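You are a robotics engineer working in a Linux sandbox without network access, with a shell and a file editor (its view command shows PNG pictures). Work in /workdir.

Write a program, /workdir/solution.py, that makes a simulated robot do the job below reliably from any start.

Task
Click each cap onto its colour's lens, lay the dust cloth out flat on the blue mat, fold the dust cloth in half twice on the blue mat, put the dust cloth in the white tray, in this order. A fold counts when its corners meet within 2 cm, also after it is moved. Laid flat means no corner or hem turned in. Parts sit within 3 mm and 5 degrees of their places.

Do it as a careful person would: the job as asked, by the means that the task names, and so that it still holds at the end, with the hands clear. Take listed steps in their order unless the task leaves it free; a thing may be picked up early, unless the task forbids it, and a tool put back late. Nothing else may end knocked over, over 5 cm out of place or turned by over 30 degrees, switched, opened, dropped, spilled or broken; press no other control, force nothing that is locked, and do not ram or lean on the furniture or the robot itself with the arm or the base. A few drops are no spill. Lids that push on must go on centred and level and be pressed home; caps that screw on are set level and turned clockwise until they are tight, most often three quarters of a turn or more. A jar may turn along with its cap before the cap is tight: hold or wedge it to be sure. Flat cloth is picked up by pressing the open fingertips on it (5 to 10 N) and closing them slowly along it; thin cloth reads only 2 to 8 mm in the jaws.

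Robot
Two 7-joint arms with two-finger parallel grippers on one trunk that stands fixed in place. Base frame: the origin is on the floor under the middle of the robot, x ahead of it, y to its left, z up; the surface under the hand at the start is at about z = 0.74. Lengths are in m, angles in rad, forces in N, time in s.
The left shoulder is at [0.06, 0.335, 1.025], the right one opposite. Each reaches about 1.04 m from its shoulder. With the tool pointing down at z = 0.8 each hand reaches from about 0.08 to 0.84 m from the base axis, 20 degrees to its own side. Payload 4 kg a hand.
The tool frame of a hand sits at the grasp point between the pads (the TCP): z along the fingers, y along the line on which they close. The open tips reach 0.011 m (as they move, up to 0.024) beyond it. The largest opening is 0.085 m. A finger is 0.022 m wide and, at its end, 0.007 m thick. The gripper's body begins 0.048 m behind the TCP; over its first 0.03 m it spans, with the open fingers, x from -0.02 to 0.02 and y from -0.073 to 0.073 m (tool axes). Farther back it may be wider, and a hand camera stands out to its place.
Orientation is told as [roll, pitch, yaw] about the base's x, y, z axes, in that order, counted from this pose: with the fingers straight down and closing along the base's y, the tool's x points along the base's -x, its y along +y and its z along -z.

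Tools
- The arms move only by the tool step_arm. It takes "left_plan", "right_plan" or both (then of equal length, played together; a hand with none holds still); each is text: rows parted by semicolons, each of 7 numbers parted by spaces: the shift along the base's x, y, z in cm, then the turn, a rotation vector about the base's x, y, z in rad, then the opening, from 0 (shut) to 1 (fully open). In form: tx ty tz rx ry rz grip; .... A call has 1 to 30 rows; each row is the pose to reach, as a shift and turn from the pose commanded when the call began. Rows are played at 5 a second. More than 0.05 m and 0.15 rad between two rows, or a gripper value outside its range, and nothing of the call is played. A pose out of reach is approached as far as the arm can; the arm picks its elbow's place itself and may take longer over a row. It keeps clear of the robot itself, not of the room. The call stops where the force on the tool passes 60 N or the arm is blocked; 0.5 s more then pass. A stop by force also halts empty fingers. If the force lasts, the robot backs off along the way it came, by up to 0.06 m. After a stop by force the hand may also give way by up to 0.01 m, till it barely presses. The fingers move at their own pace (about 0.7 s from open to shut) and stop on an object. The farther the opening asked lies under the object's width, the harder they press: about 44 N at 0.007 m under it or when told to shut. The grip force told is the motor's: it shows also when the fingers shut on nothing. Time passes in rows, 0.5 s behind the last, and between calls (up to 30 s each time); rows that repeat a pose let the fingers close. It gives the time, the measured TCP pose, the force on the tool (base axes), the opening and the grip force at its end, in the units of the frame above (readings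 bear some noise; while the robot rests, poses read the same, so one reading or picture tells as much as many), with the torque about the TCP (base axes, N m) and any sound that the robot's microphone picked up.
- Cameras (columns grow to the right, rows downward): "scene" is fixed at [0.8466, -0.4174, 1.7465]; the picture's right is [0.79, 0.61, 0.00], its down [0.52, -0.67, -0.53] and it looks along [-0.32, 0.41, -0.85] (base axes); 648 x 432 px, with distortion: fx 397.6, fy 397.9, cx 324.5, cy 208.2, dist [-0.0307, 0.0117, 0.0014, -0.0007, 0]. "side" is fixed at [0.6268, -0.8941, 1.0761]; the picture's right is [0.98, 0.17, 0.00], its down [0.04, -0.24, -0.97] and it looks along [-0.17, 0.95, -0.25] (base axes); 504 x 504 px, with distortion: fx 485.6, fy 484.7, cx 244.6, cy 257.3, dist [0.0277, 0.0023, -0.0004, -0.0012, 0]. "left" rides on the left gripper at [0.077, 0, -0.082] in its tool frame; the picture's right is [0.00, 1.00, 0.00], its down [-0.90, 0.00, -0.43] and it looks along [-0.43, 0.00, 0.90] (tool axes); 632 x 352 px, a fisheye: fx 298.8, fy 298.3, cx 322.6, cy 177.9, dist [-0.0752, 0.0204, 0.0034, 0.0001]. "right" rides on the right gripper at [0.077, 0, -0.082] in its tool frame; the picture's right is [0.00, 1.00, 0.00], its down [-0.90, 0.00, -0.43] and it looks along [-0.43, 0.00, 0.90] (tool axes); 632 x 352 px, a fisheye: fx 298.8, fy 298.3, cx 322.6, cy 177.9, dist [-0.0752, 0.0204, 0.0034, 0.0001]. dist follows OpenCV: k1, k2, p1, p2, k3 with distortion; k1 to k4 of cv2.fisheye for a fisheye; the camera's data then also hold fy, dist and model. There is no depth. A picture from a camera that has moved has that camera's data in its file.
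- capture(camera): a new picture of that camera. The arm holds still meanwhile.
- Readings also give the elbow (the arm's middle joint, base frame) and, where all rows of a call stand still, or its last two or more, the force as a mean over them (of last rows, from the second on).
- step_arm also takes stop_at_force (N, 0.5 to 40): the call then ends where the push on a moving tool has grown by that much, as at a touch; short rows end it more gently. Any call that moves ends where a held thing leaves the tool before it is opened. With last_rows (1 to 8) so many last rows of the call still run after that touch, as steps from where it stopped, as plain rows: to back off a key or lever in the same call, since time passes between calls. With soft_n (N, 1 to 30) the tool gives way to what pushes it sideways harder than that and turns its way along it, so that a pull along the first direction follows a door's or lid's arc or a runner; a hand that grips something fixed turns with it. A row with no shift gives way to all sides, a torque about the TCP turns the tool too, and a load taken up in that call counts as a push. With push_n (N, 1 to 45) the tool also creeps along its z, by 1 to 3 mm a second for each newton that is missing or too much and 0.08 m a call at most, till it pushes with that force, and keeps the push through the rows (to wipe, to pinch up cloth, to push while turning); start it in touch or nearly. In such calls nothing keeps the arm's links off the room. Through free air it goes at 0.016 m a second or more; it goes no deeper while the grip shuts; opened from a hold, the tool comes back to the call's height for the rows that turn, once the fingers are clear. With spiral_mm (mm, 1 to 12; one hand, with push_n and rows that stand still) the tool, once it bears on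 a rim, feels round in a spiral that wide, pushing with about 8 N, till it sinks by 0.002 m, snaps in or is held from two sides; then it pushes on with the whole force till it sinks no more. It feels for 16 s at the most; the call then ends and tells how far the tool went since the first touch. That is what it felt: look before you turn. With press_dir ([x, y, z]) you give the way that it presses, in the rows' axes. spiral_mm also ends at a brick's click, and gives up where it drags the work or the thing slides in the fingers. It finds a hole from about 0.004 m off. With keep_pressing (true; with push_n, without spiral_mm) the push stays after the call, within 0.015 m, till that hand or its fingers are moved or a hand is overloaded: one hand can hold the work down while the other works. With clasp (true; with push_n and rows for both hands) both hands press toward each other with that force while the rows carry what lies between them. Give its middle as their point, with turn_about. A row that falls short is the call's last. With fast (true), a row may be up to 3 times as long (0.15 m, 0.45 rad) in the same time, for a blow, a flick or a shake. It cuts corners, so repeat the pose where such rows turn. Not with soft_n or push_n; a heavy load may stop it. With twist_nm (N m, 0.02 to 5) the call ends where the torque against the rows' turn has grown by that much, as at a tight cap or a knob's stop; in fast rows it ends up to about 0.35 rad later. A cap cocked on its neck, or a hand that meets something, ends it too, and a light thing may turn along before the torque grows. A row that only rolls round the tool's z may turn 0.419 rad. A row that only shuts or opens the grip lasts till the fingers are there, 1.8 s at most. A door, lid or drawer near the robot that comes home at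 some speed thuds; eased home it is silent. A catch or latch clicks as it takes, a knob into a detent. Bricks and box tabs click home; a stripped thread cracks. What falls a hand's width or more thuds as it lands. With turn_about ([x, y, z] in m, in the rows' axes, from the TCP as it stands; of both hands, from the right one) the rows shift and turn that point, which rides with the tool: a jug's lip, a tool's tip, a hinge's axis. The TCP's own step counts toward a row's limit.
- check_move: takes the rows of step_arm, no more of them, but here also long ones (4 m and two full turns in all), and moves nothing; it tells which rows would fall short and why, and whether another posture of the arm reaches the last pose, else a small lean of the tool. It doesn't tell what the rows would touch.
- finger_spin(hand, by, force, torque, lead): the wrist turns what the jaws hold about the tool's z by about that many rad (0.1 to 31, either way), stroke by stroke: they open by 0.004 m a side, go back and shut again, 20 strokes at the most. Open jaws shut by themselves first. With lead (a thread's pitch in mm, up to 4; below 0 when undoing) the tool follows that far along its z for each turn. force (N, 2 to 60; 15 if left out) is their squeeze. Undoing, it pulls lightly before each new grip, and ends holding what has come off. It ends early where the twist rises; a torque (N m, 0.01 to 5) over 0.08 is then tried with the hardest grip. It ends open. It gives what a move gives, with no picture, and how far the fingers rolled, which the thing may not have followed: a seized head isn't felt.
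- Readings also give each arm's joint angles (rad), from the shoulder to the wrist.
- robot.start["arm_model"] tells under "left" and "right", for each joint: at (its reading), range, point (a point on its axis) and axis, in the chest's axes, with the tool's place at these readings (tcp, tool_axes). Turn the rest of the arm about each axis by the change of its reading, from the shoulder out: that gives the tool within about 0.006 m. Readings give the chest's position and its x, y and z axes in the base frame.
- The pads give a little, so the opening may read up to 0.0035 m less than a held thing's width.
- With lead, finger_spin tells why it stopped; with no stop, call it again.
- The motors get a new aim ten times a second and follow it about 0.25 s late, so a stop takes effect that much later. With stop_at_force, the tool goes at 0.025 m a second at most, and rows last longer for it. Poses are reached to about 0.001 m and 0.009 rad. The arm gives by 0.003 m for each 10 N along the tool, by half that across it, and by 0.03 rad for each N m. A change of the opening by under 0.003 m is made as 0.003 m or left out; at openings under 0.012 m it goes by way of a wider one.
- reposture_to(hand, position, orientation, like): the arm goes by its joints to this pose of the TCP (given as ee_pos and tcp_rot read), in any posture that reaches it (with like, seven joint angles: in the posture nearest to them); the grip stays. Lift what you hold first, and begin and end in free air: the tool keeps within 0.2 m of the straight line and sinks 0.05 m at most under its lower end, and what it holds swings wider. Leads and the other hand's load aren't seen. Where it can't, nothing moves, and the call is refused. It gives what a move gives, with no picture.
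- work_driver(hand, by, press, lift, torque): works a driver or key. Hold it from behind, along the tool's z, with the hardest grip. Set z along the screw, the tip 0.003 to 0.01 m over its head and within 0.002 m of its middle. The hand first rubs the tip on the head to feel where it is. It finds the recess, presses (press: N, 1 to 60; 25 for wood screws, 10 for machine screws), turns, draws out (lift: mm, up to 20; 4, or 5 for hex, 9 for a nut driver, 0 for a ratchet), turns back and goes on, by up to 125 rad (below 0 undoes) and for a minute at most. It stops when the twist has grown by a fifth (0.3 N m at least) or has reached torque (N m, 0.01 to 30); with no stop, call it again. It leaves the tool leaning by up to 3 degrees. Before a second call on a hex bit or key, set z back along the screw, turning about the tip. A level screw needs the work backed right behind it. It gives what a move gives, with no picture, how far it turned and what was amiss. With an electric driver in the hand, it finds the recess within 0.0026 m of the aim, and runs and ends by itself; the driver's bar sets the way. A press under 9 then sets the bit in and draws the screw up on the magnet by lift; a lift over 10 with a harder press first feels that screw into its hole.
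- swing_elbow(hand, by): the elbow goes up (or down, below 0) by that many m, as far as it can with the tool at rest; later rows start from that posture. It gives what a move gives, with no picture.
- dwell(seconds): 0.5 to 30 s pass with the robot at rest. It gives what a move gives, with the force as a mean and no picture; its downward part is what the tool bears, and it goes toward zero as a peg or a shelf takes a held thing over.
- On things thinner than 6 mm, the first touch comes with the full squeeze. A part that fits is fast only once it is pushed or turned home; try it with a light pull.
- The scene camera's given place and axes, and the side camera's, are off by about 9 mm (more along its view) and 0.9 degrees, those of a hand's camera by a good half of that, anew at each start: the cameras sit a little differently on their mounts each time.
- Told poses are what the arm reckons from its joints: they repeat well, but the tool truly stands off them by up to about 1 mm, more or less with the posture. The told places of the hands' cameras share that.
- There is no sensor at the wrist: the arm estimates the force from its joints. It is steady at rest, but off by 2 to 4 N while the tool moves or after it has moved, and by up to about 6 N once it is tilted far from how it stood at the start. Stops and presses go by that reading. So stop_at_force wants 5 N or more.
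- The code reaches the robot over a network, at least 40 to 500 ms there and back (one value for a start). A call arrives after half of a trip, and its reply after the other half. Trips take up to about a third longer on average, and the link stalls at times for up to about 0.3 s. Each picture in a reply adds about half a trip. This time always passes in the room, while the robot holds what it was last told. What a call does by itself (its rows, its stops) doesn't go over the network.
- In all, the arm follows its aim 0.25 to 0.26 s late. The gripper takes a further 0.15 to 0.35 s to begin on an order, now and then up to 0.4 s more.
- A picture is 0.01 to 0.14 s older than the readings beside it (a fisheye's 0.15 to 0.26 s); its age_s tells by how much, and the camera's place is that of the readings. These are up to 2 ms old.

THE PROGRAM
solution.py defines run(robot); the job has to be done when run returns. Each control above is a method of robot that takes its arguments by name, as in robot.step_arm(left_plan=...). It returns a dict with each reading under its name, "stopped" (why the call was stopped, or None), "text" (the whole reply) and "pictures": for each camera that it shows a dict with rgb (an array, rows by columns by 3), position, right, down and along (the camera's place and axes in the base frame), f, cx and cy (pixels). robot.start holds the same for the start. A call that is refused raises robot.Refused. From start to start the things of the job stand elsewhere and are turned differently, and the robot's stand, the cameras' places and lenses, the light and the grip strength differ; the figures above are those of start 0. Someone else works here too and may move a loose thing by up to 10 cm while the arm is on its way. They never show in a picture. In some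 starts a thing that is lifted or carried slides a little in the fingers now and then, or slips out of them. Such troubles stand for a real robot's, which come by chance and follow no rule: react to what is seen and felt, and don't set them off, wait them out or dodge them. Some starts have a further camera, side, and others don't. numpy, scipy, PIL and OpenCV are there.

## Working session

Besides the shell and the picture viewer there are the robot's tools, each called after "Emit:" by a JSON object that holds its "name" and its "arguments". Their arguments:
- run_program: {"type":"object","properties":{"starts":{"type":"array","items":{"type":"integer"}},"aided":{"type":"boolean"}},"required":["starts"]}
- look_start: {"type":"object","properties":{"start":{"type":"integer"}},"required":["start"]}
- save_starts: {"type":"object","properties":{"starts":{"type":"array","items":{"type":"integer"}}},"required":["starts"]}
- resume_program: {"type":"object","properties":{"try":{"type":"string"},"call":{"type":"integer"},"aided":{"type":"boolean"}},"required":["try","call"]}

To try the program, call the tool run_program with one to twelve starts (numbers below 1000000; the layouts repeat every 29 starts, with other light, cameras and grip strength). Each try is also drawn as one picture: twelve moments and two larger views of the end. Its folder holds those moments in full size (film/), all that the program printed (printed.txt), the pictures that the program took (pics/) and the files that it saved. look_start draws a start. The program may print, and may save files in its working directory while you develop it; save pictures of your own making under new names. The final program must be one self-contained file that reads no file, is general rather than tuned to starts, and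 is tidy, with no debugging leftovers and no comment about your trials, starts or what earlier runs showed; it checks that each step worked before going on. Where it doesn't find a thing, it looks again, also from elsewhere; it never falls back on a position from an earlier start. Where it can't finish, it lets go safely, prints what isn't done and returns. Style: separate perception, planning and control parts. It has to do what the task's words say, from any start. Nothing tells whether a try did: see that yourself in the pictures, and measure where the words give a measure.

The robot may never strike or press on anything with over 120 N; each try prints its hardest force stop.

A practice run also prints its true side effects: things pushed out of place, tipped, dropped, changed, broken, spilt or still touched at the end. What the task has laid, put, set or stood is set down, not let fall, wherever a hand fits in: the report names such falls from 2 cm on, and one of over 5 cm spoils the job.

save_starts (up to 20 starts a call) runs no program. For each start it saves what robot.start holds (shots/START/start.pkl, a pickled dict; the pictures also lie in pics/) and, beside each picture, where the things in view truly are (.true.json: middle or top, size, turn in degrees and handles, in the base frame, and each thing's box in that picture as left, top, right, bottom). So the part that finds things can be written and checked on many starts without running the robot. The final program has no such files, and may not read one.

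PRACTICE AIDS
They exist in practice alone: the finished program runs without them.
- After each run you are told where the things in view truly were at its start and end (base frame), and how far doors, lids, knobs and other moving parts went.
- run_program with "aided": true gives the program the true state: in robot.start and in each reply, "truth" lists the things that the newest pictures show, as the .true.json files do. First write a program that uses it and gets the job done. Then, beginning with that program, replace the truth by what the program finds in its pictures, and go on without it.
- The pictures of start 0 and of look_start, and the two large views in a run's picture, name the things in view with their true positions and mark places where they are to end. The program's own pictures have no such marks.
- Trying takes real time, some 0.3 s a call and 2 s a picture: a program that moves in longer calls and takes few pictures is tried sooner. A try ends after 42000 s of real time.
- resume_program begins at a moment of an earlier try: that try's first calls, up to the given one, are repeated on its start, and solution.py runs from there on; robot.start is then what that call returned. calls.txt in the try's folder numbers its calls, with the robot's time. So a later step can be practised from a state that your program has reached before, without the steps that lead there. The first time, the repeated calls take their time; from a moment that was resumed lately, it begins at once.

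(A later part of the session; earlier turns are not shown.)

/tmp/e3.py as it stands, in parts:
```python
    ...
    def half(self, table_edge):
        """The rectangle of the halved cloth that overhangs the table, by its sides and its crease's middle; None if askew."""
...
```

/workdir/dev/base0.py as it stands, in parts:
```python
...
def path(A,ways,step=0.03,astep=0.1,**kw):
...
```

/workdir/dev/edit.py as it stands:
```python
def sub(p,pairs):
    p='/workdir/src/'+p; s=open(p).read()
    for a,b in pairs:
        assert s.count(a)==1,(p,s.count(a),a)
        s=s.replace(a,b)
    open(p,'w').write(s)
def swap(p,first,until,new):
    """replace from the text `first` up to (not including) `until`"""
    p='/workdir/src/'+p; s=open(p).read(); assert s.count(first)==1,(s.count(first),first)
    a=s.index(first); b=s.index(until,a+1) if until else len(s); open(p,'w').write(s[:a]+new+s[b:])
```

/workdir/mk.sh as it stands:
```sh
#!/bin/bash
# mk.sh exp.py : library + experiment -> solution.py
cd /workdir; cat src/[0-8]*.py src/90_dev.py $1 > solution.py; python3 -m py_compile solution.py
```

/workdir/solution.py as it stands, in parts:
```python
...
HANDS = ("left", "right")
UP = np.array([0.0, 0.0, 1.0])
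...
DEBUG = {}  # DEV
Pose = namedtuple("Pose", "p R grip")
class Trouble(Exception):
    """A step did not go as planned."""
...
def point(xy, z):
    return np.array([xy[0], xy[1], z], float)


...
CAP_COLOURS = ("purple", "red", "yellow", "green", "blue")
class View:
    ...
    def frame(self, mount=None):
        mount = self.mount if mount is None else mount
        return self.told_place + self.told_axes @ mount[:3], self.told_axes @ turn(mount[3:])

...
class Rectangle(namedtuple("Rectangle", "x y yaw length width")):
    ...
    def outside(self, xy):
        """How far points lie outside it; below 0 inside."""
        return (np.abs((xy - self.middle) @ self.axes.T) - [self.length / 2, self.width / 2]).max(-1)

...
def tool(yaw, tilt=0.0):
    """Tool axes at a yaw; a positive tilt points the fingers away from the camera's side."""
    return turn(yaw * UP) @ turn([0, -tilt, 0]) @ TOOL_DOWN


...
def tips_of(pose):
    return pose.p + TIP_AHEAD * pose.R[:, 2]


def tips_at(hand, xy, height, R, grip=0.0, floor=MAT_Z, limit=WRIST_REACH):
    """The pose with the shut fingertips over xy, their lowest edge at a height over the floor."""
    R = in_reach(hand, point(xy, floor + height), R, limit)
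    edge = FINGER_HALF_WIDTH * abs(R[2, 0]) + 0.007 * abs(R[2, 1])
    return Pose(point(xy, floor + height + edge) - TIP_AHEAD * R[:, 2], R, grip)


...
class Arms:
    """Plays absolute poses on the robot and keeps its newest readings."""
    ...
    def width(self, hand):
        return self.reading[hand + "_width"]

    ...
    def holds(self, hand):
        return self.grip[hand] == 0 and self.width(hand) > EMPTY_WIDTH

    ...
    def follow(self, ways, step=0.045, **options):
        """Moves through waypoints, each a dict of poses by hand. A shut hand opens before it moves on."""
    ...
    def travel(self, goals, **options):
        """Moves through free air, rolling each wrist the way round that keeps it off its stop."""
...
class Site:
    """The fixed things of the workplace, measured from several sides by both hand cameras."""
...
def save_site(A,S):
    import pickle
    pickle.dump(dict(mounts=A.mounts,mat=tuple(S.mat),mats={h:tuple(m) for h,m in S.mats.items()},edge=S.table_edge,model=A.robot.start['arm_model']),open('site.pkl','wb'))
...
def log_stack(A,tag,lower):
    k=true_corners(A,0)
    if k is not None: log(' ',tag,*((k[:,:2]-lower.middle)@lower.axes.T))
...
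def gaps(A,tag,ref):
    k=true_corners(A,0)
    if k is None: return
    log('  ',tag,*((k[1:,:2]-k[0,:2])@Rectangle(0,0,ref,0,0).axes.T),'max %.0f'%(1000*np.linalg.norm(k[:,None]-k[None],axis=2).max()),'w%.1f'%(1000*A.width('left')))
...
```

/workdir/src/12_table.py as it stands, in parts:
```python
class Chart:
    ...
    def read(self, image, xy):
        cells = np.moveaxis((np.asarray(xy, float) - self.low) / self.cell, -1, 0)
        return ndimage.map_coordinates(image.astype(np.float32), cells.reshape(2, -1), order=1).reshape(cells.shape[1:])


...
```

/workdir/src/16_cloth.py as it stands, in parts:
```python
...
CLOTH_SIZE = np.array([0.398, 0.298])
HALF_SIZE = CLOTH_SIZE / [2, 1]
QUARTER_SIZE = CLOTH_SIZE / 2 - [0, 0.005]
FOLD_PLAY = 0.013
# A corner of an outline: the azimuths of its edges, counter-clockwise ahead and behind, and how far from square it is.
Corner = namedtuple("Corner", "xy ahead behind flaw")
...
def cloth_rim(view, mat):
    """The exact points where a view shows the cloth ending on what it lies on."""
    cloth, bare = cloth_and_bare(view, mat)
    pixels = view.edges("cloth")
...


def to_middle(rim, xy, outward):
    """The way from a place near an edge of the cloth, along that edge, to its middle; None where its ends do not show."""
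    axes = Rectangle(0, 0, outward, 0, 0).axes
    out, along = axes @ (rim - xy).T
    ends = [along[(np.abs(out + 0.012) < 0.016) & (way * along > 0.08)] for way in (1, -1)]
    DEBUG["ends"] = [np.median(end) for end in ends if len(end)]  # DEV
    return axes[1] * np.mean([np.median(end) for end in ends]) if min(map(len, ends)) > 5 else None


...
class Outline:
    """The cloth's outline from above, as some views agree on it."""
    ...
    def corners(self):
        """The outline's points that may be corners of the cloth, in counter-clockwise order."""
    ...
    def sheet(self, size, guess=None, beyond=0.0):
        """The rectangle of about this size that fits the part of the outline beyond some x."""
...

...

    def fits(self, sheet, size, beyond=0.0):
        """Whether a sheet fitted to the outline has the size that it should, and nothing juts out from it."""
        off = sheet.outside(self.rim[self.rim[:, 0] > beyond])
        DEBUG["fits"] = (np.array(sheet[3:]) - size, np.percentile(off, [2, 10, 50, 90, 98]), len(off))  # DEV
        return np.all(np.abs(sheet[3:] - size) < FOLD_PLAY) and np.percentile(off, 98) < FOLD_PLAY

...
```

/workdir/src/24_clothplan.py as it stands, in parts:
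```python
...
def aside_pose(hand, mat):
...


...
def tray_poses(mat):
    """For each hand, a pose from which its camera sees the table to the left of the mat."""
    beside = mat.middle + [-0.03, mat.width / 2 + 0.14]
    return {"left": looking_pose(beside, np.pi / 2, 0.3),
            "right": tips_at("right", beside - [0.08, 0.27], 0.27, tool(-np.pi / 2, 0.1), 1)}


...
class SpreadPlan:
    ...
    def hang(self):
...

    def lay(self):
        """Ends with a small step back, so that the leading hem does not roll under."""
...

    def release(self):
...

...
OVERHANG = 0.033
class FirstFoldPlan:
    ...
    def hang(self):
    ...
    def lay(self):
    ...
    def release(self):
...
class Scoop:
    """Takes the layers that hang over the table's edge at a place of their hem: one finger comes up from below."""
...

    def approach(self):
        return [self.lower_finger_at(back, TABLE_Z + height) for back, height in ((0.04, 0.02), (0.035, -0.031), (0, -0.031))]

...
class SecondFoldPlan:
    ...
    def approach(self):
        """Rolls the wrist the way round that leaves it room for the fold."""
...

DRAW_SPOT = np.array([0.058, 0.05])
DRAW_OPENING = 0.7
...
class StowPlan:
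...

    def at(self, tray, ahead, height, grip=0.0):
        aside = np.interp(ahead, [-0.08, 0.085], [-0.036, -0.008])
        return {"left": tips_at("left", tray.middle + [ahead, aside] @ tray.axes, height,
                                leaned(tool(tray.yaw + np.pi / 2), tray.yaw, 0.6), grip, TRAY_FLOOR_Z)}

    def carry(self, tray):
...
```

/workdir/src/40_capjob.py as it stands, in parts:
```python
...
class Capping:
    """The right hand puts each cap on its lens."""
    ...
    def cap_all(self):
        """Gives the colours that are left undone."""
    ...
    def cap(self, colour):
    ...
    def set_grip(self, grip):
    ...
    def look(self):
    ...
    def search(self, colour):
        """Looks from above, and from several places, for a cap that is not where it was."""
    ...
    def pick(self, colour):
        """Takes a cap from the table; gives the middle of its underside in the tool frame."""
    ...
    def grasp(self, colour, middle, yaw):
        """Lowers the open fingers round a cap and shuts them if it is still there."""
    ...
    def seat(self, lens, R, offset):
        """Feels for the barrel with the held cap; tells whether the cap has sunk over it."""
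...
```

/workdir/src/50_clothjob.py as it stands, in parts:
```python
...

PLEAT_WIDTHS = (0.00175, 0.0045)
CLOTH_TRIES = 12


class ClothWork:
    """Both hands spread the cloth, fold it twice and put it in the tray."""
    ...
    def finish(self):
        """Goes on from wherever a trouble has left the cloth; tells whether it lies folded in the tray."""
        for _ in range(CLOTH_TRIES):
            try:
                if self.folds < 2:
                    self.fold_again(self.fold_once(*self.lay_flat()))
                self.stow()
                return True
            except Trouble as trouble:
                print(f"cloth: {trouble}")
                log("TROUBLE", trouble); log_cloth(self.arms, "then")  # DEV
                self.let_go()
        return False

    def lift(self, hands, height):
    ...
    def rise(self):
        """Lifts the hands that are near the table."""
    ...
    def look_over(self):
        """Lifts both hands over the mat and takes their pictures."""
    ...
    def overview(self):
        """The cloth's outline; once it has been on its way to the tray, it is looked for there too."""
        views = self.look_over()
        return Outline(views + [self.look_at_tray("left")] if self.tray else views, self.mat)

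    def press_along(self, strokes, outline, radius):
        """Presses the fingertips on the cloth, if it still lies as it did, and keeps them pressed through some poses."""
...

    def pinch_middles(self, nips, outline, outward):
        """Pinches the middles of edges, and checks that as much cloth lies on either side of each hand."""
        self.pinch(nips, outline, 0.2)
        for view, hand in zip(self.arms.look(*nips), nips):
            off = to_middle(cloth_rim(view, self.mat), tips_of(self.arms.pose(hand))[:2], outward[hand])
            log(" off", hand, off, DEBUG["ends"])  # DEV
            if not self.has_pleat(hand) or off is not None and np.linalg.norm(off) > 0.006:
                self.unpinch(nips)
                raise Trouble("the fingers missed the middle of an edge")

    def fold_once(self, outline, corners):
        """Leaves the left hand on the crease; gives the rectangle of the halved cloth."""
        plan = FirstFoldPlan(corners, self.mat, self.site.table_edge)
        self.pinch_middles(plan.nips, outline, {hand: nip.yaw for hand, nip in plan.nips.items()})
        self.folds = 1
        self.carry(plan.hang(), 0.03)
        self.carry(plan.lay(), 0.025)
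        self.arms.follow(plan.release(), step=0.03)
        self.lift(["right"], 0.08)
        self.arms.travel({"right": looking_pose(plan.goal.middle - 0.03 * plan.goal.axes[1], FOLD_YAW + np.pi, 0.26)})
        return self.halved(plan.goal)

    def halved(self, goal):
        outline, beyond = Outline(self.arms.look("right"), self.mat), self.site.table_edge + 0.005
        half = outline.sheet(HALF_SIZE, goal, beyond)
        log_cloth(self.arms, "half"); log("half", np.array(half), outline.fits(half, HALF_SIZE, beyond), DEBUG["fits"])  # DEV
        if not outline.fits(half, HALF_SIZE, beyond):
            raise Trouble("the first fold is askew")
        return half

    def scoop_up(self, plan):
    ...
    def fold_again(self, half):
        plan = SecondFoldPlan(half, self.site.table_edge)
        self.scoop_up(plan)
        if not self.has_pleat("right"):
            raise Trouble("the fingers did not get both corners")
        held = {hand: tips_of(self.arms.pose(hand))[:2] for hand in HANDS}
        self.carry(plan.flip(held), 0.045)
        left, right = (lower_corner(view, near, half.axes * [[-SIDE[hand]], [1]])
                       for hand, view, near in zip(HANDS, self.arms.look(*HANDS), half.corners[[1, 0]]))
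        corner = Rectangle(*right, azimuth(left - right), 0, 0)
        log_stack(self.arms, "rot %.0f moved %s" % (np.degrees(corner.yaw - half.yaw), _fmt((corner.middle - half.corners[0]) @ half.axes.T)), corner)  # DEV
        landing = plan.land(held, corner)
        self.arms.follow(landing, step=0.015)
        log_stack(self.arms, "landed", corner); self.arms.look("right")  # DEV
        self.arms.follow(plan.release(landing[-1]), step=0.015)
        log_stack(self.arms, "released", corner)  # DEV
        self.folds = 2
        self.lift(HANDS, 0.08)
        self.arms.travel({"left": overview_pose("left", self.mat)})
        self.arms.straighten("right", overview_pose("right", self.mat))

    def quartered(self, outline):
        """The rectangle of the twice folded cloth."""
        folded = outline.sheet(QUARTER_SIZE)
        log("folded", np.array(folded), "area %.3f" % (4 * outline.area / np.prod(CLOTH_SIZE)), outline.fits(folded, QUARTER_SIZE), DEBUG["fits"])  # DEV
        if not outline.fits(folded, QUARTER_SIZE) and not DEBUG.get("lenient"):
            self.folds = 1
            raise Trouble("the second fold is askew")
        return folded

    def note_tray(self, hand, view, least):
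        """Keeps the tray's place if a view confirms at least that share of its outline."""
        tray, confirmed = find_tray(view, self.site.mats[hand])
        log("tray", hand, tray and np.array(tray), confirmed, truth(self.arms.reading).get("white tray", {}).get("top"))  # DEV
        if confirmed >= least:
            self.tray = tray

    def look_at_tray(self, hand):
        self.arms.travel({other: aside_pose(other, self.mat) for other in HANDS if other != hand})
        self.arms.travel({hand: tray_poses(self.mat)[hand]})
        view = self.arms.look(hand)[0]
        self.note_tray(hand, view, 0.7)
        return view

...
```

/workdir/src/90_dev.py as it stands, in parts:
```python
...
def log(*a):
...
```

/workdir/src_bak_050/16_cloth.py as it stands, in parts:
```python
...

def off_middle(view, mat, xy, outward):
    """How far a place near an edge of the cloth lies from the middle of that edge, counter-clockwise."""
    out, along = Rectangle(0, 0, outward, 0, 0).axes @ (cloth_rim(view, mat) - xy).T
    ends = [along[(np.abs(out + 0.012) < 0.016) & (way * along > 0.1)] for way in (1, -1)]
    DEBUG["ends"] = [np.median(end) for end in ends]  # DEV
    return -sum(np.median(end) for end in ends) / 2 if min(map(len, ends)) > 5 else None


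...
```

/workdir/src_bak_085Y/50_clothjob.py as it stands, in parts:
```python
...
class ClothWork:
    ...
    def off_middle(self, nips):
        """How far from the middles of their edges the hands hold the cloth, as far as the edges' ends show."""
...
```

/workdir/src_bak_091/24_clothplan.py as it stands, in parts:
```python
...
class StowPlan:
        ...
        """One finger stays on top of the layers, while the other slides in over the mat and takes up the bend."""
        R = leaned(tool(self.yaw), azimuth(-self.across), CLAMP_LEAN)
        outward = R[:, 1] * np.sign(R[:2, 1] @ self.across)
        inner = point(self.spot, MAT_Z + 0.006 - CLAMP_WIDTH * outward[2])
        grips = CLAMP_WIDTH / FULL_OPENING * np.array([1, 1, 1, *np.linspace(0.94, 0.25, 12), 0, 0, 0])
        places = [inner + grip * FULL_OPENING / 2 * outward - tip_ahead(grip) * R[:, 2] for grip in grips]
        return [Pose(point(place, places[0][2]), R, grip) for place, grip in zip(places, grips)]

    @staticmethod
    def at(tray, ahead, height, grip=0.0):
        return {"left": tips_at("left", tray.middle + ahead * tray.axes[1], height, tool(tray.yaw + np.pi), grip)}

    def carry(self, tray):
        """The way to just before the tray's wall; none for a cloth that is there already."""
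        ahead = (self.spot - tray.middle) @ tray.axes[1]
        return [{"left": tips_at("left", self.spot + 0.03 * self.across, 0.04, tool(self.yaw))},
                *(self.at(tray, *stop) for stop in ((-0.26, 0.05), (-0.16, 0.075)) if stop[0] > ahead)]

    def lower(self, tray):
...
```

```bash
cd /workdir && for d in runs/0[789]*_start*; do [ -f $d/log.txt ] && grep -A1 "CLOTH half" $d/log.txt | tr '\n' ' ' | grep -o "[0-9][0-9]:[0-9].*open\|(\[.*" | tr '\n' ' ' | sed "s/open.*(\[/([/; s/^/${d:5:3}_${d##*start} /" | cut -c1-100 && echo; done | grep "(" | awk '{k=$2$3$4$5$6$7; if(!(k in s)){s[k]=1; print}}' | head -40; echo; grep -v "straighten" runs/091_start2/log.txt | cut -c1-150 | sed -n 2,26p
```

```text
072_0 21:7 30:4 ([-0.4 3.0] [-1.9 -1.1 0.1 2.0 3.8] 531)  
072_10 21:5 30:4 ([-0.3 2.0] [-1.7 -1.2 0.0 1.6 2.2] 513)  
072_2 21:4 30:3 ([-0.7 1.8] [-1.8 -1.2 -0.0 1.4 2.1] 496)  
072_4 21:4 30:2 ([-1.1 1.0] [-1.7 -1.2 -0.0 1.2 2.1] 495)  
072_5 21:7 30:6 ([-1.6 3.2] [-1.4 -1.1 0.0 1.4 2.2] 498)  
072_6 21:6 30:6 ([-1.0 1.7] [-1.4 -1.2 0.1 1.3 4.2] 498)  
073_4 21:4 30:2 ([-1.1 1.0] [-1.6 -1.1 -0.0 1.2 2.1] 499)  
074_13 21:5 30:11 ([0.1 1.5] [-2.7 -1.7 0.0 2.7 4.6] 511)  
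074_17 21:4 30:3 ([-0.5 2.5] [-1.5 -1.4 0.0 1.5 2.1] 520)  
074_21 21:5 30:6 ([-0.8 1.7] [-2.2 -1.7 -0.0 1.4 2.5] 511)  
074_4 21:5 30:5 ([-1.3 1.9] [-1.7 -1.2 -0.0 1.3 2.4] 488)  
074_6 21:3 30:6 ([-1.7 2.5] [-1.5 -1.2 0.1 1.4 2.0] 488)  
075_21 21:5 30:6 ([-0.8 1.7] [-2.2 -1.8 0.0 1.4 2.5] 512)  
077_6 21:3 30:6 ([-1.8 2.3] [-1.5 -1.1 0.1 1.4 2.0] 486)  
078_21 21:5 30:6 ([-0.8 1.8] [-2.2 -1.8 -0.0 1.4 2.5] 512)  
086_0 21:3 30:2 ([-0.7 1.4] [-1.8 -1.3 0.1 2.2 3.1] 531)  
086_11 21:7 30:4 ([-1.8 -0.0] [-1.1 -0.9 0.0 2.5 3.8] 511)  
086_13 21:3 30:5 ([0.4 2.6] [-1.9 -1.6 0.0 1.4 2.3] 504)  
086_17 21:2 30:2 ([-0.4 1.6] [-1.4 -1.0 0.0 2.3 3.3] 506)  
086_21 21:8 30:2 ([-1.2 2.5] [-2.5 -1.1 0.0 2.1 2.9] 511)  
086_4 21:5 30:4 ([-1.1 0.6] [-1.6 -1.2 0.0 2.0 2.4] 488)  
086_6 21:1 30:2 ([-1.2 1.7] [-1.5 -1.1 0.0 2.0 2.8] 491)  
086_8 21:4 30:1 ([-1.7 1.7] [-1.4 -1.1 0.1 2.2 2.9] 518)  
089_1 21:4 30:2 ([-1.2 2.2] [-1.6 -1.0 -0.1 1.8 2.6] 491)  
089_14 21:3 30:3 ([-1.8 0.8] [-1.3 -1.1 -0.0 2.8 4.1] 499)  
089_19 21:2 30:3 ([-1.0 3.2] [-1.3 -1.1 0.0 1.9 2.2] 520)  
089_7 21:2 30:2 ([-1.8 1.0] [-1.5 -1.0 -0.0 2.6 3.6] 501)  
090_17 21:2 30:2 ([-0.5 1.4] [-1.4 -1.1 0.0 2.4 3.2] 515)  
091_10 21:5 30:2 ([-1.2 2.8] [-1.5 -1.0 -0.1 2.1 2.5] 509)  
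091_12 21:2 30:3 ([-0.9 2.5] [-1.4 -0.9 0.0 2.0 2.8] 496)  
091_15 21:2 30:2 ([-1.5 0.5] [-1.2 -0.9 0.1 2.7 3.2] 513)  
091_16 21:2 30:2 ([-1.2 1.6] [-1.5 -1.0 -0.0 1.9 2.7] 490)  
091_2 21:25 30:15 ([0.5 6.6] [-1.9 -1.0 0.2 4.6 7.2] 503)  
091_9 21:2 30:2 ([-2.0 2.1] [-1.3 -1.0 0.0 2.1 3.4] 496)  

 CLOTH overview t28 [497 -265 743] [652 -212 743] [798 99 763] [656 49 743]  open 0.39 top 0.775
flat? False (- - - -) area 0.369
spread (1.1700 2.1000 4.4700) ([651 -215] [494 -265])
 corner right 0.14 moved [2.4 -0.4] err [-0.9 -0.4]
 pinch 0.000 ((r c0 w2.5 [-12.6 0.0 1.2]))
 corner left 0.32 moved [-11.8 -3.5] err [-1.1 -2.0]
 pinch 0.000 ((l c1 w2.5 [4.3 -0.5 3.1]))
 laid ((l c1 w2.5 [4.3 -0.2 2.7]) (r c0 w2.5 [-9.1 0.6 0.6]))
 CLOTH overview t85 [889 -168 743] [898 124 744] [509 131 743] [507 -167 743]  open 1.00 top 0.757
flat? False (0.18 0.19 0.06 0.12 [386 290] -0.0058) area 0.987
 slide (([523 115] [-53 4.2]) ([521 -154] [-51 -6.2]))
 CLOTH overview t101 [851 -167 743] [852 125 744] [457 130 743] [457 -170 743]  open 1.00 top 0.751
flat? True (0.17 0.20 0.31 0.09 [396 292] -0.0094) area 1.003
 pinch 0.000 ((l c2 w2.5 [-27 165 18.2]) (r c0 w2.5 [-18.2 173 17.0]))
 off left [3.1 -0.0] (0.1678 -0.1740)
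 off right [-2.5 -0.0] (0.1728 -0.1777)
 CLOTH half t136 [501 -174 744] [398 103 730] 21:25 30:15 open 0.52 top 0.766
half [537 4.6 357 199 305] True ([0.5 6.6] [-1.9 -1.0 0.2 4.6 7.2] 503)
 scoop overhang 0.0282 (r c2 w2.5 [-21 0.9 -5.1])
  rot 0 moved [0.4 9.6] [3.9 -11.3] [-2.2 23] [8.1 5.3] [0.3 1.8]
  landed [0.5 -17.5] [16.9 20] [13.7 3.1] [-4.4 -5.0]
  released [2.0 -19.2] [-9.9 5.7] [4.7 -0.9] [-3.8 -6.3]
 CLOTH overview t192 [502 -181 743] [482 -162 746] 10:28 20:19 21:16 30:14 31:13 32:11 open 0.27 top 0.769
folded [549 -74 468 202 150] area 1.044 True ([3.2 6.3] [-6.5 -3.7 -0.0 3.4 8.0] 790)
tray left [658 337 -51 265 215] 1.0000 None
```

```bash
cd /workdir && for d in runs/07[24]_start* runs/08[69]_start* runs/09[01]_start*; do [ -f $d/log.txt ] && python3 - $d <<'EOF'
import sys,re
t=open(sys.argv[1]+'/log.txt').read()
o=re.findall(r'off (\w)\w+ (None|\[\S+)[^(]*\(([^)]*)\)',t); h=re.findall(r'CLOTH half.*\] (\d\d:.*) open',t)
if o: print(sys.argv[1][5:].replace('_start','/'),' '.join('%s %s(%s)'%(a,b[1:],' '.join('%.0f'%(1000*float(x)) for x in c.split())) for a,b,c in o),'->',*h)
EOF
done; sed -n 1,200p src/40_capjob.py
```

```text
072/0 l 7.9(186 -202) l 0.5(177 -178) r -3.1(173 -179) -> 21:7 30:4
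072/10 l 0.2(177 -177) r 0.7(176 -175) -> 21:5 30:4
072/2 l -3.9(180 -173) r -0.1(176 -176) -> 21:4 30:3
072/4 l -1.9(177 -174) r 0.3(176 -175) -> 21:4 30:2
072/5 l -0.8(178 -176) r 0.9(175 -173) -> 21:7 30:6
072/6 l -3.2(178 -172) r -1.3(172 -174) -> 21:6 30:6
074/0 l 9.6(186 -205) ->
074/13 l -0.3(177 -177) r 2.7(179 -173) -> 21:5 30:11
074/17 l -2.3(180 -175) r 0.6(176 -175) -> 21:4 30:3
074/21 l -1.9(181 -177) r 1.9(178 -174) -> 21:5 30:6
074/4 l -2.6(177 -172) r 1.3(176 -173) -> 21:5 30:5
074/6 l -2.7(178 -172) r 1.1(176 -174) -> 21:3 30:6
086/0 l -4.2(181 -172) r -0.9(174 -176) -> 21:3 30:2
086/11 l 0.1(179 -179) r -1.3(173 -176) -> 21:7 30:4
086/13 l -1.5(181 -178) r 0.6(177 -176) -> 21:3 30:5
086/17 l -3.6(182 -174) r -0.1(175 -176) -> 21:2 30:2
086/21 l -3.5(181 -174) r -0.4(174 -175) -> 21:8 30:2
086/4 l -2.0(176 -172) r 1.3(176 -174) -> 21:5 30:4
086/6 l -3.1(179 -173) r -0.8(174 -175) -> 21:1 30:2
086/8 l -2.7(182 -177) r -0.8(174 -175) -> 21:4 30:1
089/1 l -4.6(180 -171) r -2.3(173 -178) -> 21:4 30:2
089/14 l -3.0(180 -174) r -1.7(173 -176) -> 21:3 30:3
089/19 l -3.5(180 -173) r 1.3(176 -174) -> 21:2 30:3
089/7 l -3.3(179 -173) r -1.5(170 -173) -> 21:2 30:2
091/10 l 2.7(178 -183) r 0.6(175 -174) -> 21:5 30:2
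091/12 l -2.7(178 -173) r -0.9(173 -175) -> 21:2 30:3
091/15 l -0.6(177 -176) r 0.4(176 -175) -> 21:2 30:2
091/16 l -1.8(175 -171) r 1.2(176 -173) -> 21:2 30:2
091/18 l -1.4(184 -181) r -21(173 -216) ->
091/2 l 3.1(168 -174) r -2.5(173 -178) -> 21:25 30:15
091/3 l -4.1(178 -170) r -19.2(175 -214) ->
091/9 l -3.9(180 -172) r -0.8(174 -175) -> 21:2 30:2

# ---------------------------------------------------------------------------
# Control: the caps
# ---------------------------------------------------------------------------

DOWNWARD = [0, 0, -1]


class Capping:
    """The right hand puts each cap on its lens."""

    hand = "right"

    def __init__(self, arms, site):
        self.arms, self.mat = arms, site.mats[self.hand]
        front, side = self.mat.x - self.mat.length / 2, self.mat.y - self.mat.width / 2
        chart = Chart((front - 0.03, side - 0.4), (front + 0.44, side + 0.03), 0.002)
        views = site.views[self.hand][1:]
        self.lenses = find_lenses(views, chart, self.mat)
        if len(self.lenses) < len(CAP_COLOURS):
            site.visit({self.hand: search_poses(self.mat, (front + 0.1, side - 0.05))[:3]})
            self.lenses = {**find_lenses(site.views[self.hand][-3:], chart, self.mat), **self.lenses}
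        if not self.lenses:
            raise Trouble("the lenses are not in sight")
        lenses = list(self.lenses.values())
        self.caps = {colour: cap for colour in CAP_COLOURS if (cap := agreed_cap(views, colour, lenses))}
        self.obstacles = Obstacles(chart, clutter(views, chart) & (chart.xy[..., 0] > front), lenses, self.caps.values())
        self.carry_z = max(lens.top for lens in lenses) + 0.018

    def cap_all(self):
        """Gives the colours that are left undone."""
        return [colour for colour in CAP_COLOURS if colour not in self.lenses or not self.cap(colour)]

    def cap(self, colour):
        for _ in range(8):
            try:
                self.put_on(colour, self.pick(colour))
                return True
            except Trouble as trouble:
                print(f"{colour} cap: {trouble}")
                log("TROUBLE", colour, trouble)  # DEV
                with suppress(Trouble):
                    self.rise()
        return False

    def move(self, pose, **options):
        return self.arms.follow([{self.hand: pose}], **options)

    def set_grip(self, grip):
        self.move(self.arms.pose(self.hand)._replace(grip=grip))

    def look(self):
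        return self.arms.look(self.hand)[0]

    def rise(self):
        now = self.arms.pose(self.hand)
        self.move(now._replace(p=point(now.p, max(now.p[2], self.carry_z + TIP_AHEAD + 0.003))))

    def yaw_for(self, colour, pose_at):
        others = [cap for name, cap in self.caps.items() if name != colour]
        return best_yaw(self.hand, pose_at, lambda *shape: self.obstacles.clearance(*shape, others),
                        self.arms.winding(self.hand))

    def search(self, colour):
        """Looks from above, and from several places, for a cap that is not where it was."""
        self.rise()
        near = self.caps.pop(colour).xy if colour in self.caps else self.lenses[colour].xy
        poses = search_poses(self.mat, near)
        poses[:2] = sorted(poses[:2], key=lambda pose: abs(winding(self.hand, pose) - self.arms.winding(self.hand)))
        for pose in poses:
            self.arms.travel({self.hand: pose})
            view = self.look()
            self.caps.update({name: found[0] for name in [*self.caps, colour]
                              if (found := find_caps(view, name, self.lenses.values()))})
            if colour in self.caps:
                return
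        raise Trouble("it is not in sight")

    def pick(self, colour):
        """Takes a cap from the table; gives the middle of its underside in the tool frame."""
        if colour not in self.caps:
            self.search(colour)
        cap = self.caps[colour]
        grip, middle = cap_grip(cap), point(cap.xy, TABLE_Z)
        yaw = self.yaw_for(colour, lambda yaw: cap_pose(middle, yaw, grip))
        log(colour, cap, DEBUG["yaw"])  # DEV
        self.arms.travel({self.hand: cap_pose(point(cap.xy, self.carry_z), yaw, grip)})
        offset = self.grasp(colour, middle, yaw)
        if offset is None:
            self.search(colour)
            raise Trouble("it was not between the fingers")
        self.rise()
        return offset

    def grasp(self, colour, middle, yaw):
        """Lowers the open fingers round a cap and shuts them if it is still there."""
        cap = self.caps[colour]
        down = cap_pose(middle, yaw, 2 * cap.radius / FULL_OPENING)._replace(grip=cap_grip(cap))
        self.move(down._replace(p=down.p + 0.025 * UP))
        self.move(down, stop_at_force=8)
        middle = middle + max(0, self.arms.pose(self.hand).p[2] - down.p[2] - 0.001) * UP
        there = cap_near(self.look(), colour, middle, cap.radius)
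        log(" grasp", middle, there, DEBUG.get("held"))  # DEV
        if there is None or np.linalg.norm(there - middle) > 0.005:
            return None
        self.set_grip(0)
        there = cap_near(self.look(), colour, middle, cap.radius)
        if there is None or abs(self.arms.width(self.hand) - 2 * cap.radius) > 0.004:
            self.set_grip(down.grip)
            return None
        pose = self.arms.pose(self.hand)
        return (there - pose.p) @ pose.R

    def put_on(self, colour, offset):
        """Carries the held cap to its lens and clicks it on."""
        lens, cap = self.lenses[colour], self.caps[colour]
        grip = cap_grip(cap)
        R = tool(self.yaw_for(colour, lambda yaw: cap_pose(point(lens.xy, lens.top + 0.015), yaw, grip)), CAP_TILT)
        above = point(lens.xy, self.carry_z)
        self.arms.travel({self.hand: Pose(above - R @ offset, R, 0)})
        there = cap_near(self.look(), colour, above, cap.radius)
        log(" carry", DEBUG["yaw"], "slid", there is not None and there - above, DEBUG["held"], self.arms.width(self.hand))  # DEV
        if self.arms.width(self.hand) < cap.radius:
            self.search(colour)
            raise Trouble("it left the fingers on the way")
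        if there is None or np.linalg.norm(there - above) > 0.0035:
            self.put_back(colour, offset)
            raise Trouble("it has slid in the fingers")
        snaps = self.arms.snaps
        if not self.seat(lens, R, offset):
            self.put_back(colour, offset)
            raise Trouble("it did not find its seat")
        self.set_grip(grip)
        self.rise()
        if self.arms.snaps == snaps:
            self.press_home(colour)
        seat = cap_seat(self.look(), colour, lens)
        log(" seat", self.arms.snaps - snaps, seat, DEBUG["seat"], true_cap(self.arms, colour))  # DEV
        if seat == "home" or seat == "proud" and self.arms.snaps > snaps:
            del self.caps[colour]
        elif seat == "proud":
            self.take_off(colour)
            raise Trouble("it sat askew")
        else:
            self.search(colour)
            raise Trouble("it is not on its lens")

    def seat(self, lens, R, offset):
        """Feels for the barrel with the held cap; tells whether the cap has sunk over it."""
        for _ in range(2):
            self.move(Pose(point(lens.xy, lens.top + 0.003) - R @ offset, R, 0))
            self.arms.play({self.hand: [self.arms.pose(self.hand)] * 12}, push_n=14, press_dir=DOWNWARD, spiral_mm=5)
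            depth = lens.top - (self.arms.pose(self.hand).p + R @ offset)[2]
            log(" push depth %.4f" % depth, self.arms.force(self.hand)[2], [l[-28:] for l in self.arms.reading["text"].splitlines() if "went since" in l], str(self.arms.reading["stopped"])[30:75])  # DEV
            if depth > 0.005:
                return True
        return False

    def put_back(self, colour, offset):
        """Sets the held cap down where it was first taken from, which levels it again."""
        self.rise()
        middle, grip = point(self.caps[colour].xy, TABLE_Z), cap_grip(self.caps[colour])
        R = tool(self.yaw_for(colour, lambda yaw: cap_pose(middle, yaw, grip)), CAP_TILT)
        self.arms.travel({self.hand: Pose(point(middle, self.carry_z) - R @ offset, R, 0)})
        self.move(Pose(middle + 0.025 * UP - R @ offset, R, 0))
        self.move(Pose(middle - 0.004 * UP - R @ offset, R, 0), stop_at_force=8)
        self.set_grip(grip)
        self.search(colour)

    def take_off(self, colour):
        """Lifts a cap that sits askew off its lens and sets it down."""
        lens, grip = self.lenses[colour], cap_grip(self.caps[colour])
        middle = point(lens.xy, lens.shoulder + 0.004)
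        pose = cap_pose(middle, self.yaw_for(colour, lambda yaw: cap_pose(middle + 0.025 * UP, yaw, grip)), grip)
        self.arms.travel({self.hand: pose._replace(p=pose.p + 0.04 * UP)})
        self.move(pose, stop_at_force=8)
        self.set_grip(0)
        self.put_back(colour, (middle - pose.p) @ pose.R)

    def press_home(self, colour):
        """Presses on a cap with the shut fingertips, harder each time, till it snaps."""
        lens, snaps = self.lenses[colour], self.arms.snaps
        top = point(lens.xy, lens.shoulder + CAP_HEIGHT + 0.002)
        yaw = self.yaw_for(colour, lambda yaw: pressing_pose(top + 0.015 * UP, yaw))
        self.set_grip(0)
        self.arms.travel({self.hand: pressing_pose(top + 0.015 * UP, yaw)})
        self.move(pressing_pose(top - 0.01 * UP, yaw), stop_at_force=8)
        self.arms.play({self.hand: [self.arms.pose(self.hand)] * 10}, push_n=45, press_dir=DOWNWARD, keep_pressing=True)
        log(" press", self.arms.snaps - snaps, self.arms.force(self.hand) / 1000, self.arms.pose(self.hand).p - top)  # DEV
        if self.arms.snaps == snaps:
            now = self.arms.pose(self.hand)
            with suppress(Trouble):
                self.move(now._replace(p=now.p - 0.0035 * UP), step=0.001)
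            log(" more", self.arms.snaps - snaps, self.arms.force(self.hand) / 1000, self.arms.pose(self.hand).p - top)  # DEV
        self.move(pressing_pose(top + 0.02 * UP, yaw))
        self.move(cap_pose(top + 0.025 * UP, yaw, 1))
```

```bash
cd /workdir && python3 - <<'EOF'
import sys; sys.path.insert(0,'dev')
from edit import *
sub('16_cloth.py',[('FOLD_PLAY = 0.013\n','HALF_PLAY = 0.006\nQUARTER_PLAY = 0.015\n'),
('''def to_middle(rim, xy, outward):
    """The way from a place near an edge of the cloth, along that edge, to its middle; None where its ends do not show."""
    axes = Rectangle(0, 0, outward, 0, 0).axes
    out, along = axes @ (rim - xy).T
''','''def off_middle(view, mat, xy, outward):
    """How far a place near an edge of the cloth is from that edge's middle; 0 where its ends do not show."""
    rim = cloth_rim(view, mat)
    out, along = Rectangle(0, 0, outward, 0, 0).axes @ (rim[mat.outside(rim) < -0.015] - xy).T
'''),
('return axes[1] * np.mean([np.median(end) for end in ends]) if min(map(len, ends)) > 5 else None','return abs(np.mean([np.median(end) for end in ends])) if min(map(len, ends)) > 5 else 0'),
('''    def fits(self, sheet, size, beyond=0.0):
        """Whether a sheet fitted to the outline has the size that it should, and nothing juts out from it."""''','''    def fits(self, sheet, size, play, beyond=0.0):
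        """Whether, within some play, a sheet fitted to the outline has the size that it should and nothing juts out from it."""'''),
('return np.all(np.abs(sheet[3:] - size) < FOLD_PLAY) and np.percentile(off, 98) < FOLD_PLAY','return len(off) > 50 and np.all(np.abs(sheet[3:] - size) < play) and np.percentile(off, 96) < play'),
('HALF_SIZE = CLOTH_SIZE / [2, 1]\nQUARTER_SIZE = CLOTH_SIZE / 2 - [0, 0.005]','HALF_SIZE = CLOTH_SIZE / [2, 1]\nQUARTER_SIZE = CLOTH_SIZE / 2'),
])
sub('24_clothplan.py',[('tips_at("right", beside - [0.08, 0.27], 0.27, tool(-np.pi / 2, 0.1), 1)','tips_at("right", beside - [0.06, 0.28], 0.27, tool(np.pi / 2, 0.15), 1)')])
swap('24_clothplan.py','DRAW_SPOT = ','    def approach(self):\n        return [self.scoop','''SHIFT_OPENING = 0.7
STOW_YAW = -0.15
HOLD_INSET = 0.033
HOLD_LEAN = 0.85


def shifting(folded, goal, spot):
    """Both open fingertips of the left hand press on the layers at a spot, so that these turn and slide as one."""
    places = (Rectangle(*np.average([folded, goal], 0, [1 - share, share])) for share in (0, 0, *np.linspace(0, 1, 18), 1))
    return {"left": [tips_at("left", place.middle + spot @ place.axes, 0.002, tool(place.yaw + np.pi), SHIFT_OPENING)
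                     for place in places]}


class StowPlan:
    """The left hand slides the folded cloth over the table's edge, takes all four layers by their corners, and lays it in the tray."""

    def __init__(self, folded, table_edge):
        self.folded = folded
        hem = np.array([table_edge - OVERHANG, np.clip(folded.y - 0.02, -0.15, 0.1)])
        middle = hem + (QUARTER_SIZE / 2 - [0, HOLD_INSET]) @ Rectangle(0, 0, STOW_YAW, 0, 0).axes
        self.goal = Rectangle(*middle, STOW_YAW, *QUARTER_SIZE)
        self.scoop = Scoop("left", hem, STOW_YAW, table_edge, HOLD_LEAN)

    def to_edge(self):
        return shifting(self.folded, self.goal, np.array([-0.041, -0.025]))

''')
sub('24_clothplan.py',[('''    def at(self, tray, ahead, height, grip=0.0):
''','''    @staticmethod
    def at(tray, ahead, height, grip=0.0):
''')])
sub('50_clothjob.py',[('''            off = to_middle(cloth_rim(view, self.mat), tips_of(self.arms.pose(hand))[:2], outward[hand])
''','''            off = off_middle(view, self.mat, tips_of(self.arms.pose(hand))[:2], nips[hand].yaw)
'''),('off is not None and np.linalg.norm(off) > 0.006','off > 0.006'),('def pinch_middles(self, nips, outline, outward):','def pinch_middles(self, nips, outline):'),
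('self.pinch_middles(plan.nips, outline, {hand: nip.yaw for hand, nip in plan.nips.items()})','self.pinch_middles(plan.nips, outline)'),
('outline.fits(half, HALF_SIZE, beyond), DEBUG','outline.fits(half, HALF_SIZE, HALF_PLAY, beyond), DEBUG'),('if not outline.fits(half, HALF_SIZE, beyond):','if not outline.fits(half, HALF_SIZE, HALF_PLAY, beyond):'),
('outline.fits(folded, QUARTER_SIZE), DEBUG','outline.fits(folded, QUARTER_SIZE, QUARTER_PLAY), DEBUG'),
('if not outline.fits(folded, QUARTER_SIZE) and not DEBUG.get("lenient"):','if not outline.fits(folded, QUARTER_SIZE, QUARTER_PLAY):'),
('''        log_stack(self.arms, "landed", corner); self.arms.look("right")  # DEV
''',''),
])
swap('50_clothjob.py','    def look_at_tray(self, hand):',None,'''    def look_at_tray(self):
        """Views of the tray: the left hand's, and the right one's too where that is not enough to tell its place."""
        views = []
        for hand, other in (HANDS, HANDS[::-1]):
            self.arms.travel({other: aside_pose(other, self.mat)})
            self.arms.travel({hand: tray_poses(self.mat)[hand]})
            views += self.arms.look(hand)
            if self.note_tray(hand, views[-1], 0.7):
                break
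        if self.tray is None:
            raise Trouble("the tray is not in sight")
        self.arms.travel({"right": aside_pose("right", self.mat)})
        return views

    def shift(self, stroke, outline):
        self.press_along(stroke, outline, 0.15)
        self.lift(stroke, 0.06)

    def lay_in_tray(self, folded, outline):
        plan = StowPlan(folded, self.site.table_edge)
        gaps(self.arms, "before", folded.yaw)  # DEV
        self.shift(plan.to_edge(), outline)
        gaps(self.arms, "drawn", STOW_YAW); log_stack(self.arms, "at", Rectangle(*plan.goal.corners[0], STOW_YAW, 0, 0))  # DEV
        self.scoop_up(plan)
        gaps(self.arms, "scooped", STOW_YAW)  # DEV
        if not STACK_WIDTHS[0] < self.arms.width("left") < STACK_WIDTHS[1]:
            raise Trouble("the fingers did not get all four corners")
        self.carry(plan.hang() + plan.carry(self.tray), 0.035)
        self.note_tray("left", self.arms.look("left")[0], 0.5)
        self.carry(plan.lay(self.tray), 0.025)
        self.arms.follow(plan.release(self.tray))
        self.rise()

    def stow(self):
        """Goes on till the cloth is seen folded and all inside the tray."""
        views = self.look_over() + self.look_at_tray()
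        for _ in range(4):
            outline = Outline(views, self.mat)
            folded = self.quartered(outline)
            gaps(self.arms, "stow", self.tray.yaw); log("in tray", self.tray.outside(outline.border).max())  # DEV
            if self.tray.outside(outline.border).max() < -0.003:
                return
            if self.tray.outside(folded.middle) < 0:
                self.shift(shifting(folded, self.tray, folded.axes @ (self.tray.middle - folded.middle) / 2), outline)
            else:
                self.lay_in_tray(folded, outline)
            views = self.look_at_tray()
        raise Trouble("it is not all inside the tray")
''')
sub('50_clothjob.py',[('''        if confirmed >= least:
            self.tray = tray
''','''        if confirmed >= least:
            self.tray = tray
        return confirmed >= least
'''),('"""Keeps the tray\'s place if a view confirms at least that share of its outline."""','"""Keeps the tray\'s place if a view confirms at least that share of its outline; tells whether it does."""'),
('views + [self.look_at_tray("left")] if self.tray else views','views + self.look_at_tray() if self.tray else views'),
('PLEAT_WIDTHS = (0.00175, 0.0045)\n','PLEAT_WIDTHS = (0.00175, 0.0045)\nSTACK_WIDTHS = (0.0035, 0.008)\n')])
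sub('40_capjob.py',[('''                with suppress(Trouble):
                    self.rise()
        return False
''','''                with suppress(Trouble):
                    self.let_go(colour)
        return False

    def let_go(self, colour):
        if self.arms.holds(self.hand):
            self.put_back(colour)
        self.rise()
'''),
('self.put_on(colour, self.pick(colour))','self.pick(colour)\n                self.put_on(colour)'),
('''        self.carry_z = max(lens.top for lens in lenses) + 0.018
''','''        self.carry_z = max(lens.top for lens in lenses) + 0.018
        # The middle of the held cap's underside, in the tool frame.
        self.offset = None
'''),
('''        """Takes a cap from the table; gives the middle of its underside in the tool frame."""
''',''),
('''        offset = self.grasp(colour, middle, yaw)
        if offset is None:
''','''        if not self.grasp(colour, middle, yaw):
'''),('''        self.rise()
        return offset
''','''        self.rise()
'''),
('"""Lowers the open fingers round a cap and shuts them if it is still there."""','"""Lowers the open fingers round a cap and shuts them if it is still there; tells whether they have it."""'),
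('''> 0.005:
            return None
        self.set_grip(0)
''','''> 0.005:
            return False
        self.clasp(middle)
'''),
('''            self.set_grip(down.grip)
            return None
        pose = self.arms.pose(self.hand)
        return (there - pose.p) @ pose.R

    def put_on(self, colour, offset):''','''            self.set_grip(down.grip)
            return False
        self.note_offset(there)
        return True

    def note_offset(self, middle):
        pose = self.arms.pose(self.hand)
        self.offset = (middle - pose.p) @ pose.R

    def clasp(self, middle):
        self.note_offset(middle)
        self.set_grip(0)

    def held_at(self, middle, R):
        return Pose(middle - R @ self.offset, R, 0)

    def put_on(self, colour):'''),
('Pose(above - R @ offset, R, 0)','self.held_at(above, R)'),
('''            self.put_back(colour, offset)
            raise Trouble("it has slid''','''            raise Trouble("it has slid'''),
('''        if not self.seat(lens, R, offset):
            self.put_back(colour, offset)
''','''        if not self.seat(lens, R):
'''),('def seat(self, lens, R, offset):','def seat(self, lens, R):'),
('Pose(point(lens.xy, lens.top + 0.003) - R @ offset, R, 0)','self.held_at(point(lens.xy, lens.top + 0.003), R)'),('.p + R @ offset)[2]','.p + R @ self.offset)[2]'),
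('def put_back(self, colour, offset):','def put_back(self, colour):'),('Pose(point(middle, self.carry_z) - R @ offset, R, 0)','self.held_at(point(middle, self.carry_z), R)'),
('Pose(middle + 0.025 * UP - R @ offset, R, 0)','self.held_at(middle + 0.025 * UP, R)'),('Pose(middle - 0.004 * UP - R @ offset, R, 0)','self.held_at(middle - 0.004 * UP, R)'),
('''        self.set_grip(0)
        self.put_back(colour, (middle - pose.p) @ pose.R)''','''        self.clasp(middle)
        self.put_back(colour)'''),
('''        if self.arms.width(self.hand) < cap.radius:
            self.search(colour)''','''        if self.arms.width(self.hand) < cap.radius:
            self.set_grip(grip)
            self.search(colour)'''),
])
open('/workdir/src/60_run.py','w').write('''

# ---------------------------------------------------------------------------
# The job
# ---------------------------------------------------------------------------

def cap_lenses(arms, site):
    """Gives the colours that are left undone."""
    try:
        return Capping(arms, site).cap_all()
    except Trouble as trouble:
        print(f"caps: {trouble}")
        return CAP_COLOURS


def run(robot):
    arms = Arms(robot)
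    try:
        site = Site(arms)
    except Trouble as trouble:
        print(f"Not done: any of the job, as {trouble}.")
        return
    save_site(arms, site)  # DEV
    undone = [f"the {colour} cap" for colour in cap_lenses(arms, site)]
    log("CAPS", undone, arms.reading["time_s"])  # DEV
    undone += ClothWork(arms, site).finish()
    print(f"Not done: {', '.join(undone)}." if undone else "Done: the lenses are capped and the folded cloth is in the tray.")
    log("DONE", undone, arms.reading["time_s"])  # DEV
''')
sub('50_clothjob.py',[('tells whether it lies folded in the tray."""','gives the steps that are left undone."""'),
('''                self.stow()
                return True''','''                self.stow()
                return []'''),('''                self.let_go()
        return False''','''                self.let_go()
        return ["folding the cloth"] * (self.folds < 2) + ["putting the cloth in the tray"]''')])
EOF
cat > exp/full.py <<'EOF'
CLOTH_TRIES=4
_run=run
def run(robot):
    try: _run(robot)
    except Exception as e:
        import traceback; log('CRASH',traceback.format_exc()[-900:])
EOF
./mk.sh exp/full.py; python3 -m pyflakes solution.py 2>/dev/null | head
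```

```text
(no output)
```

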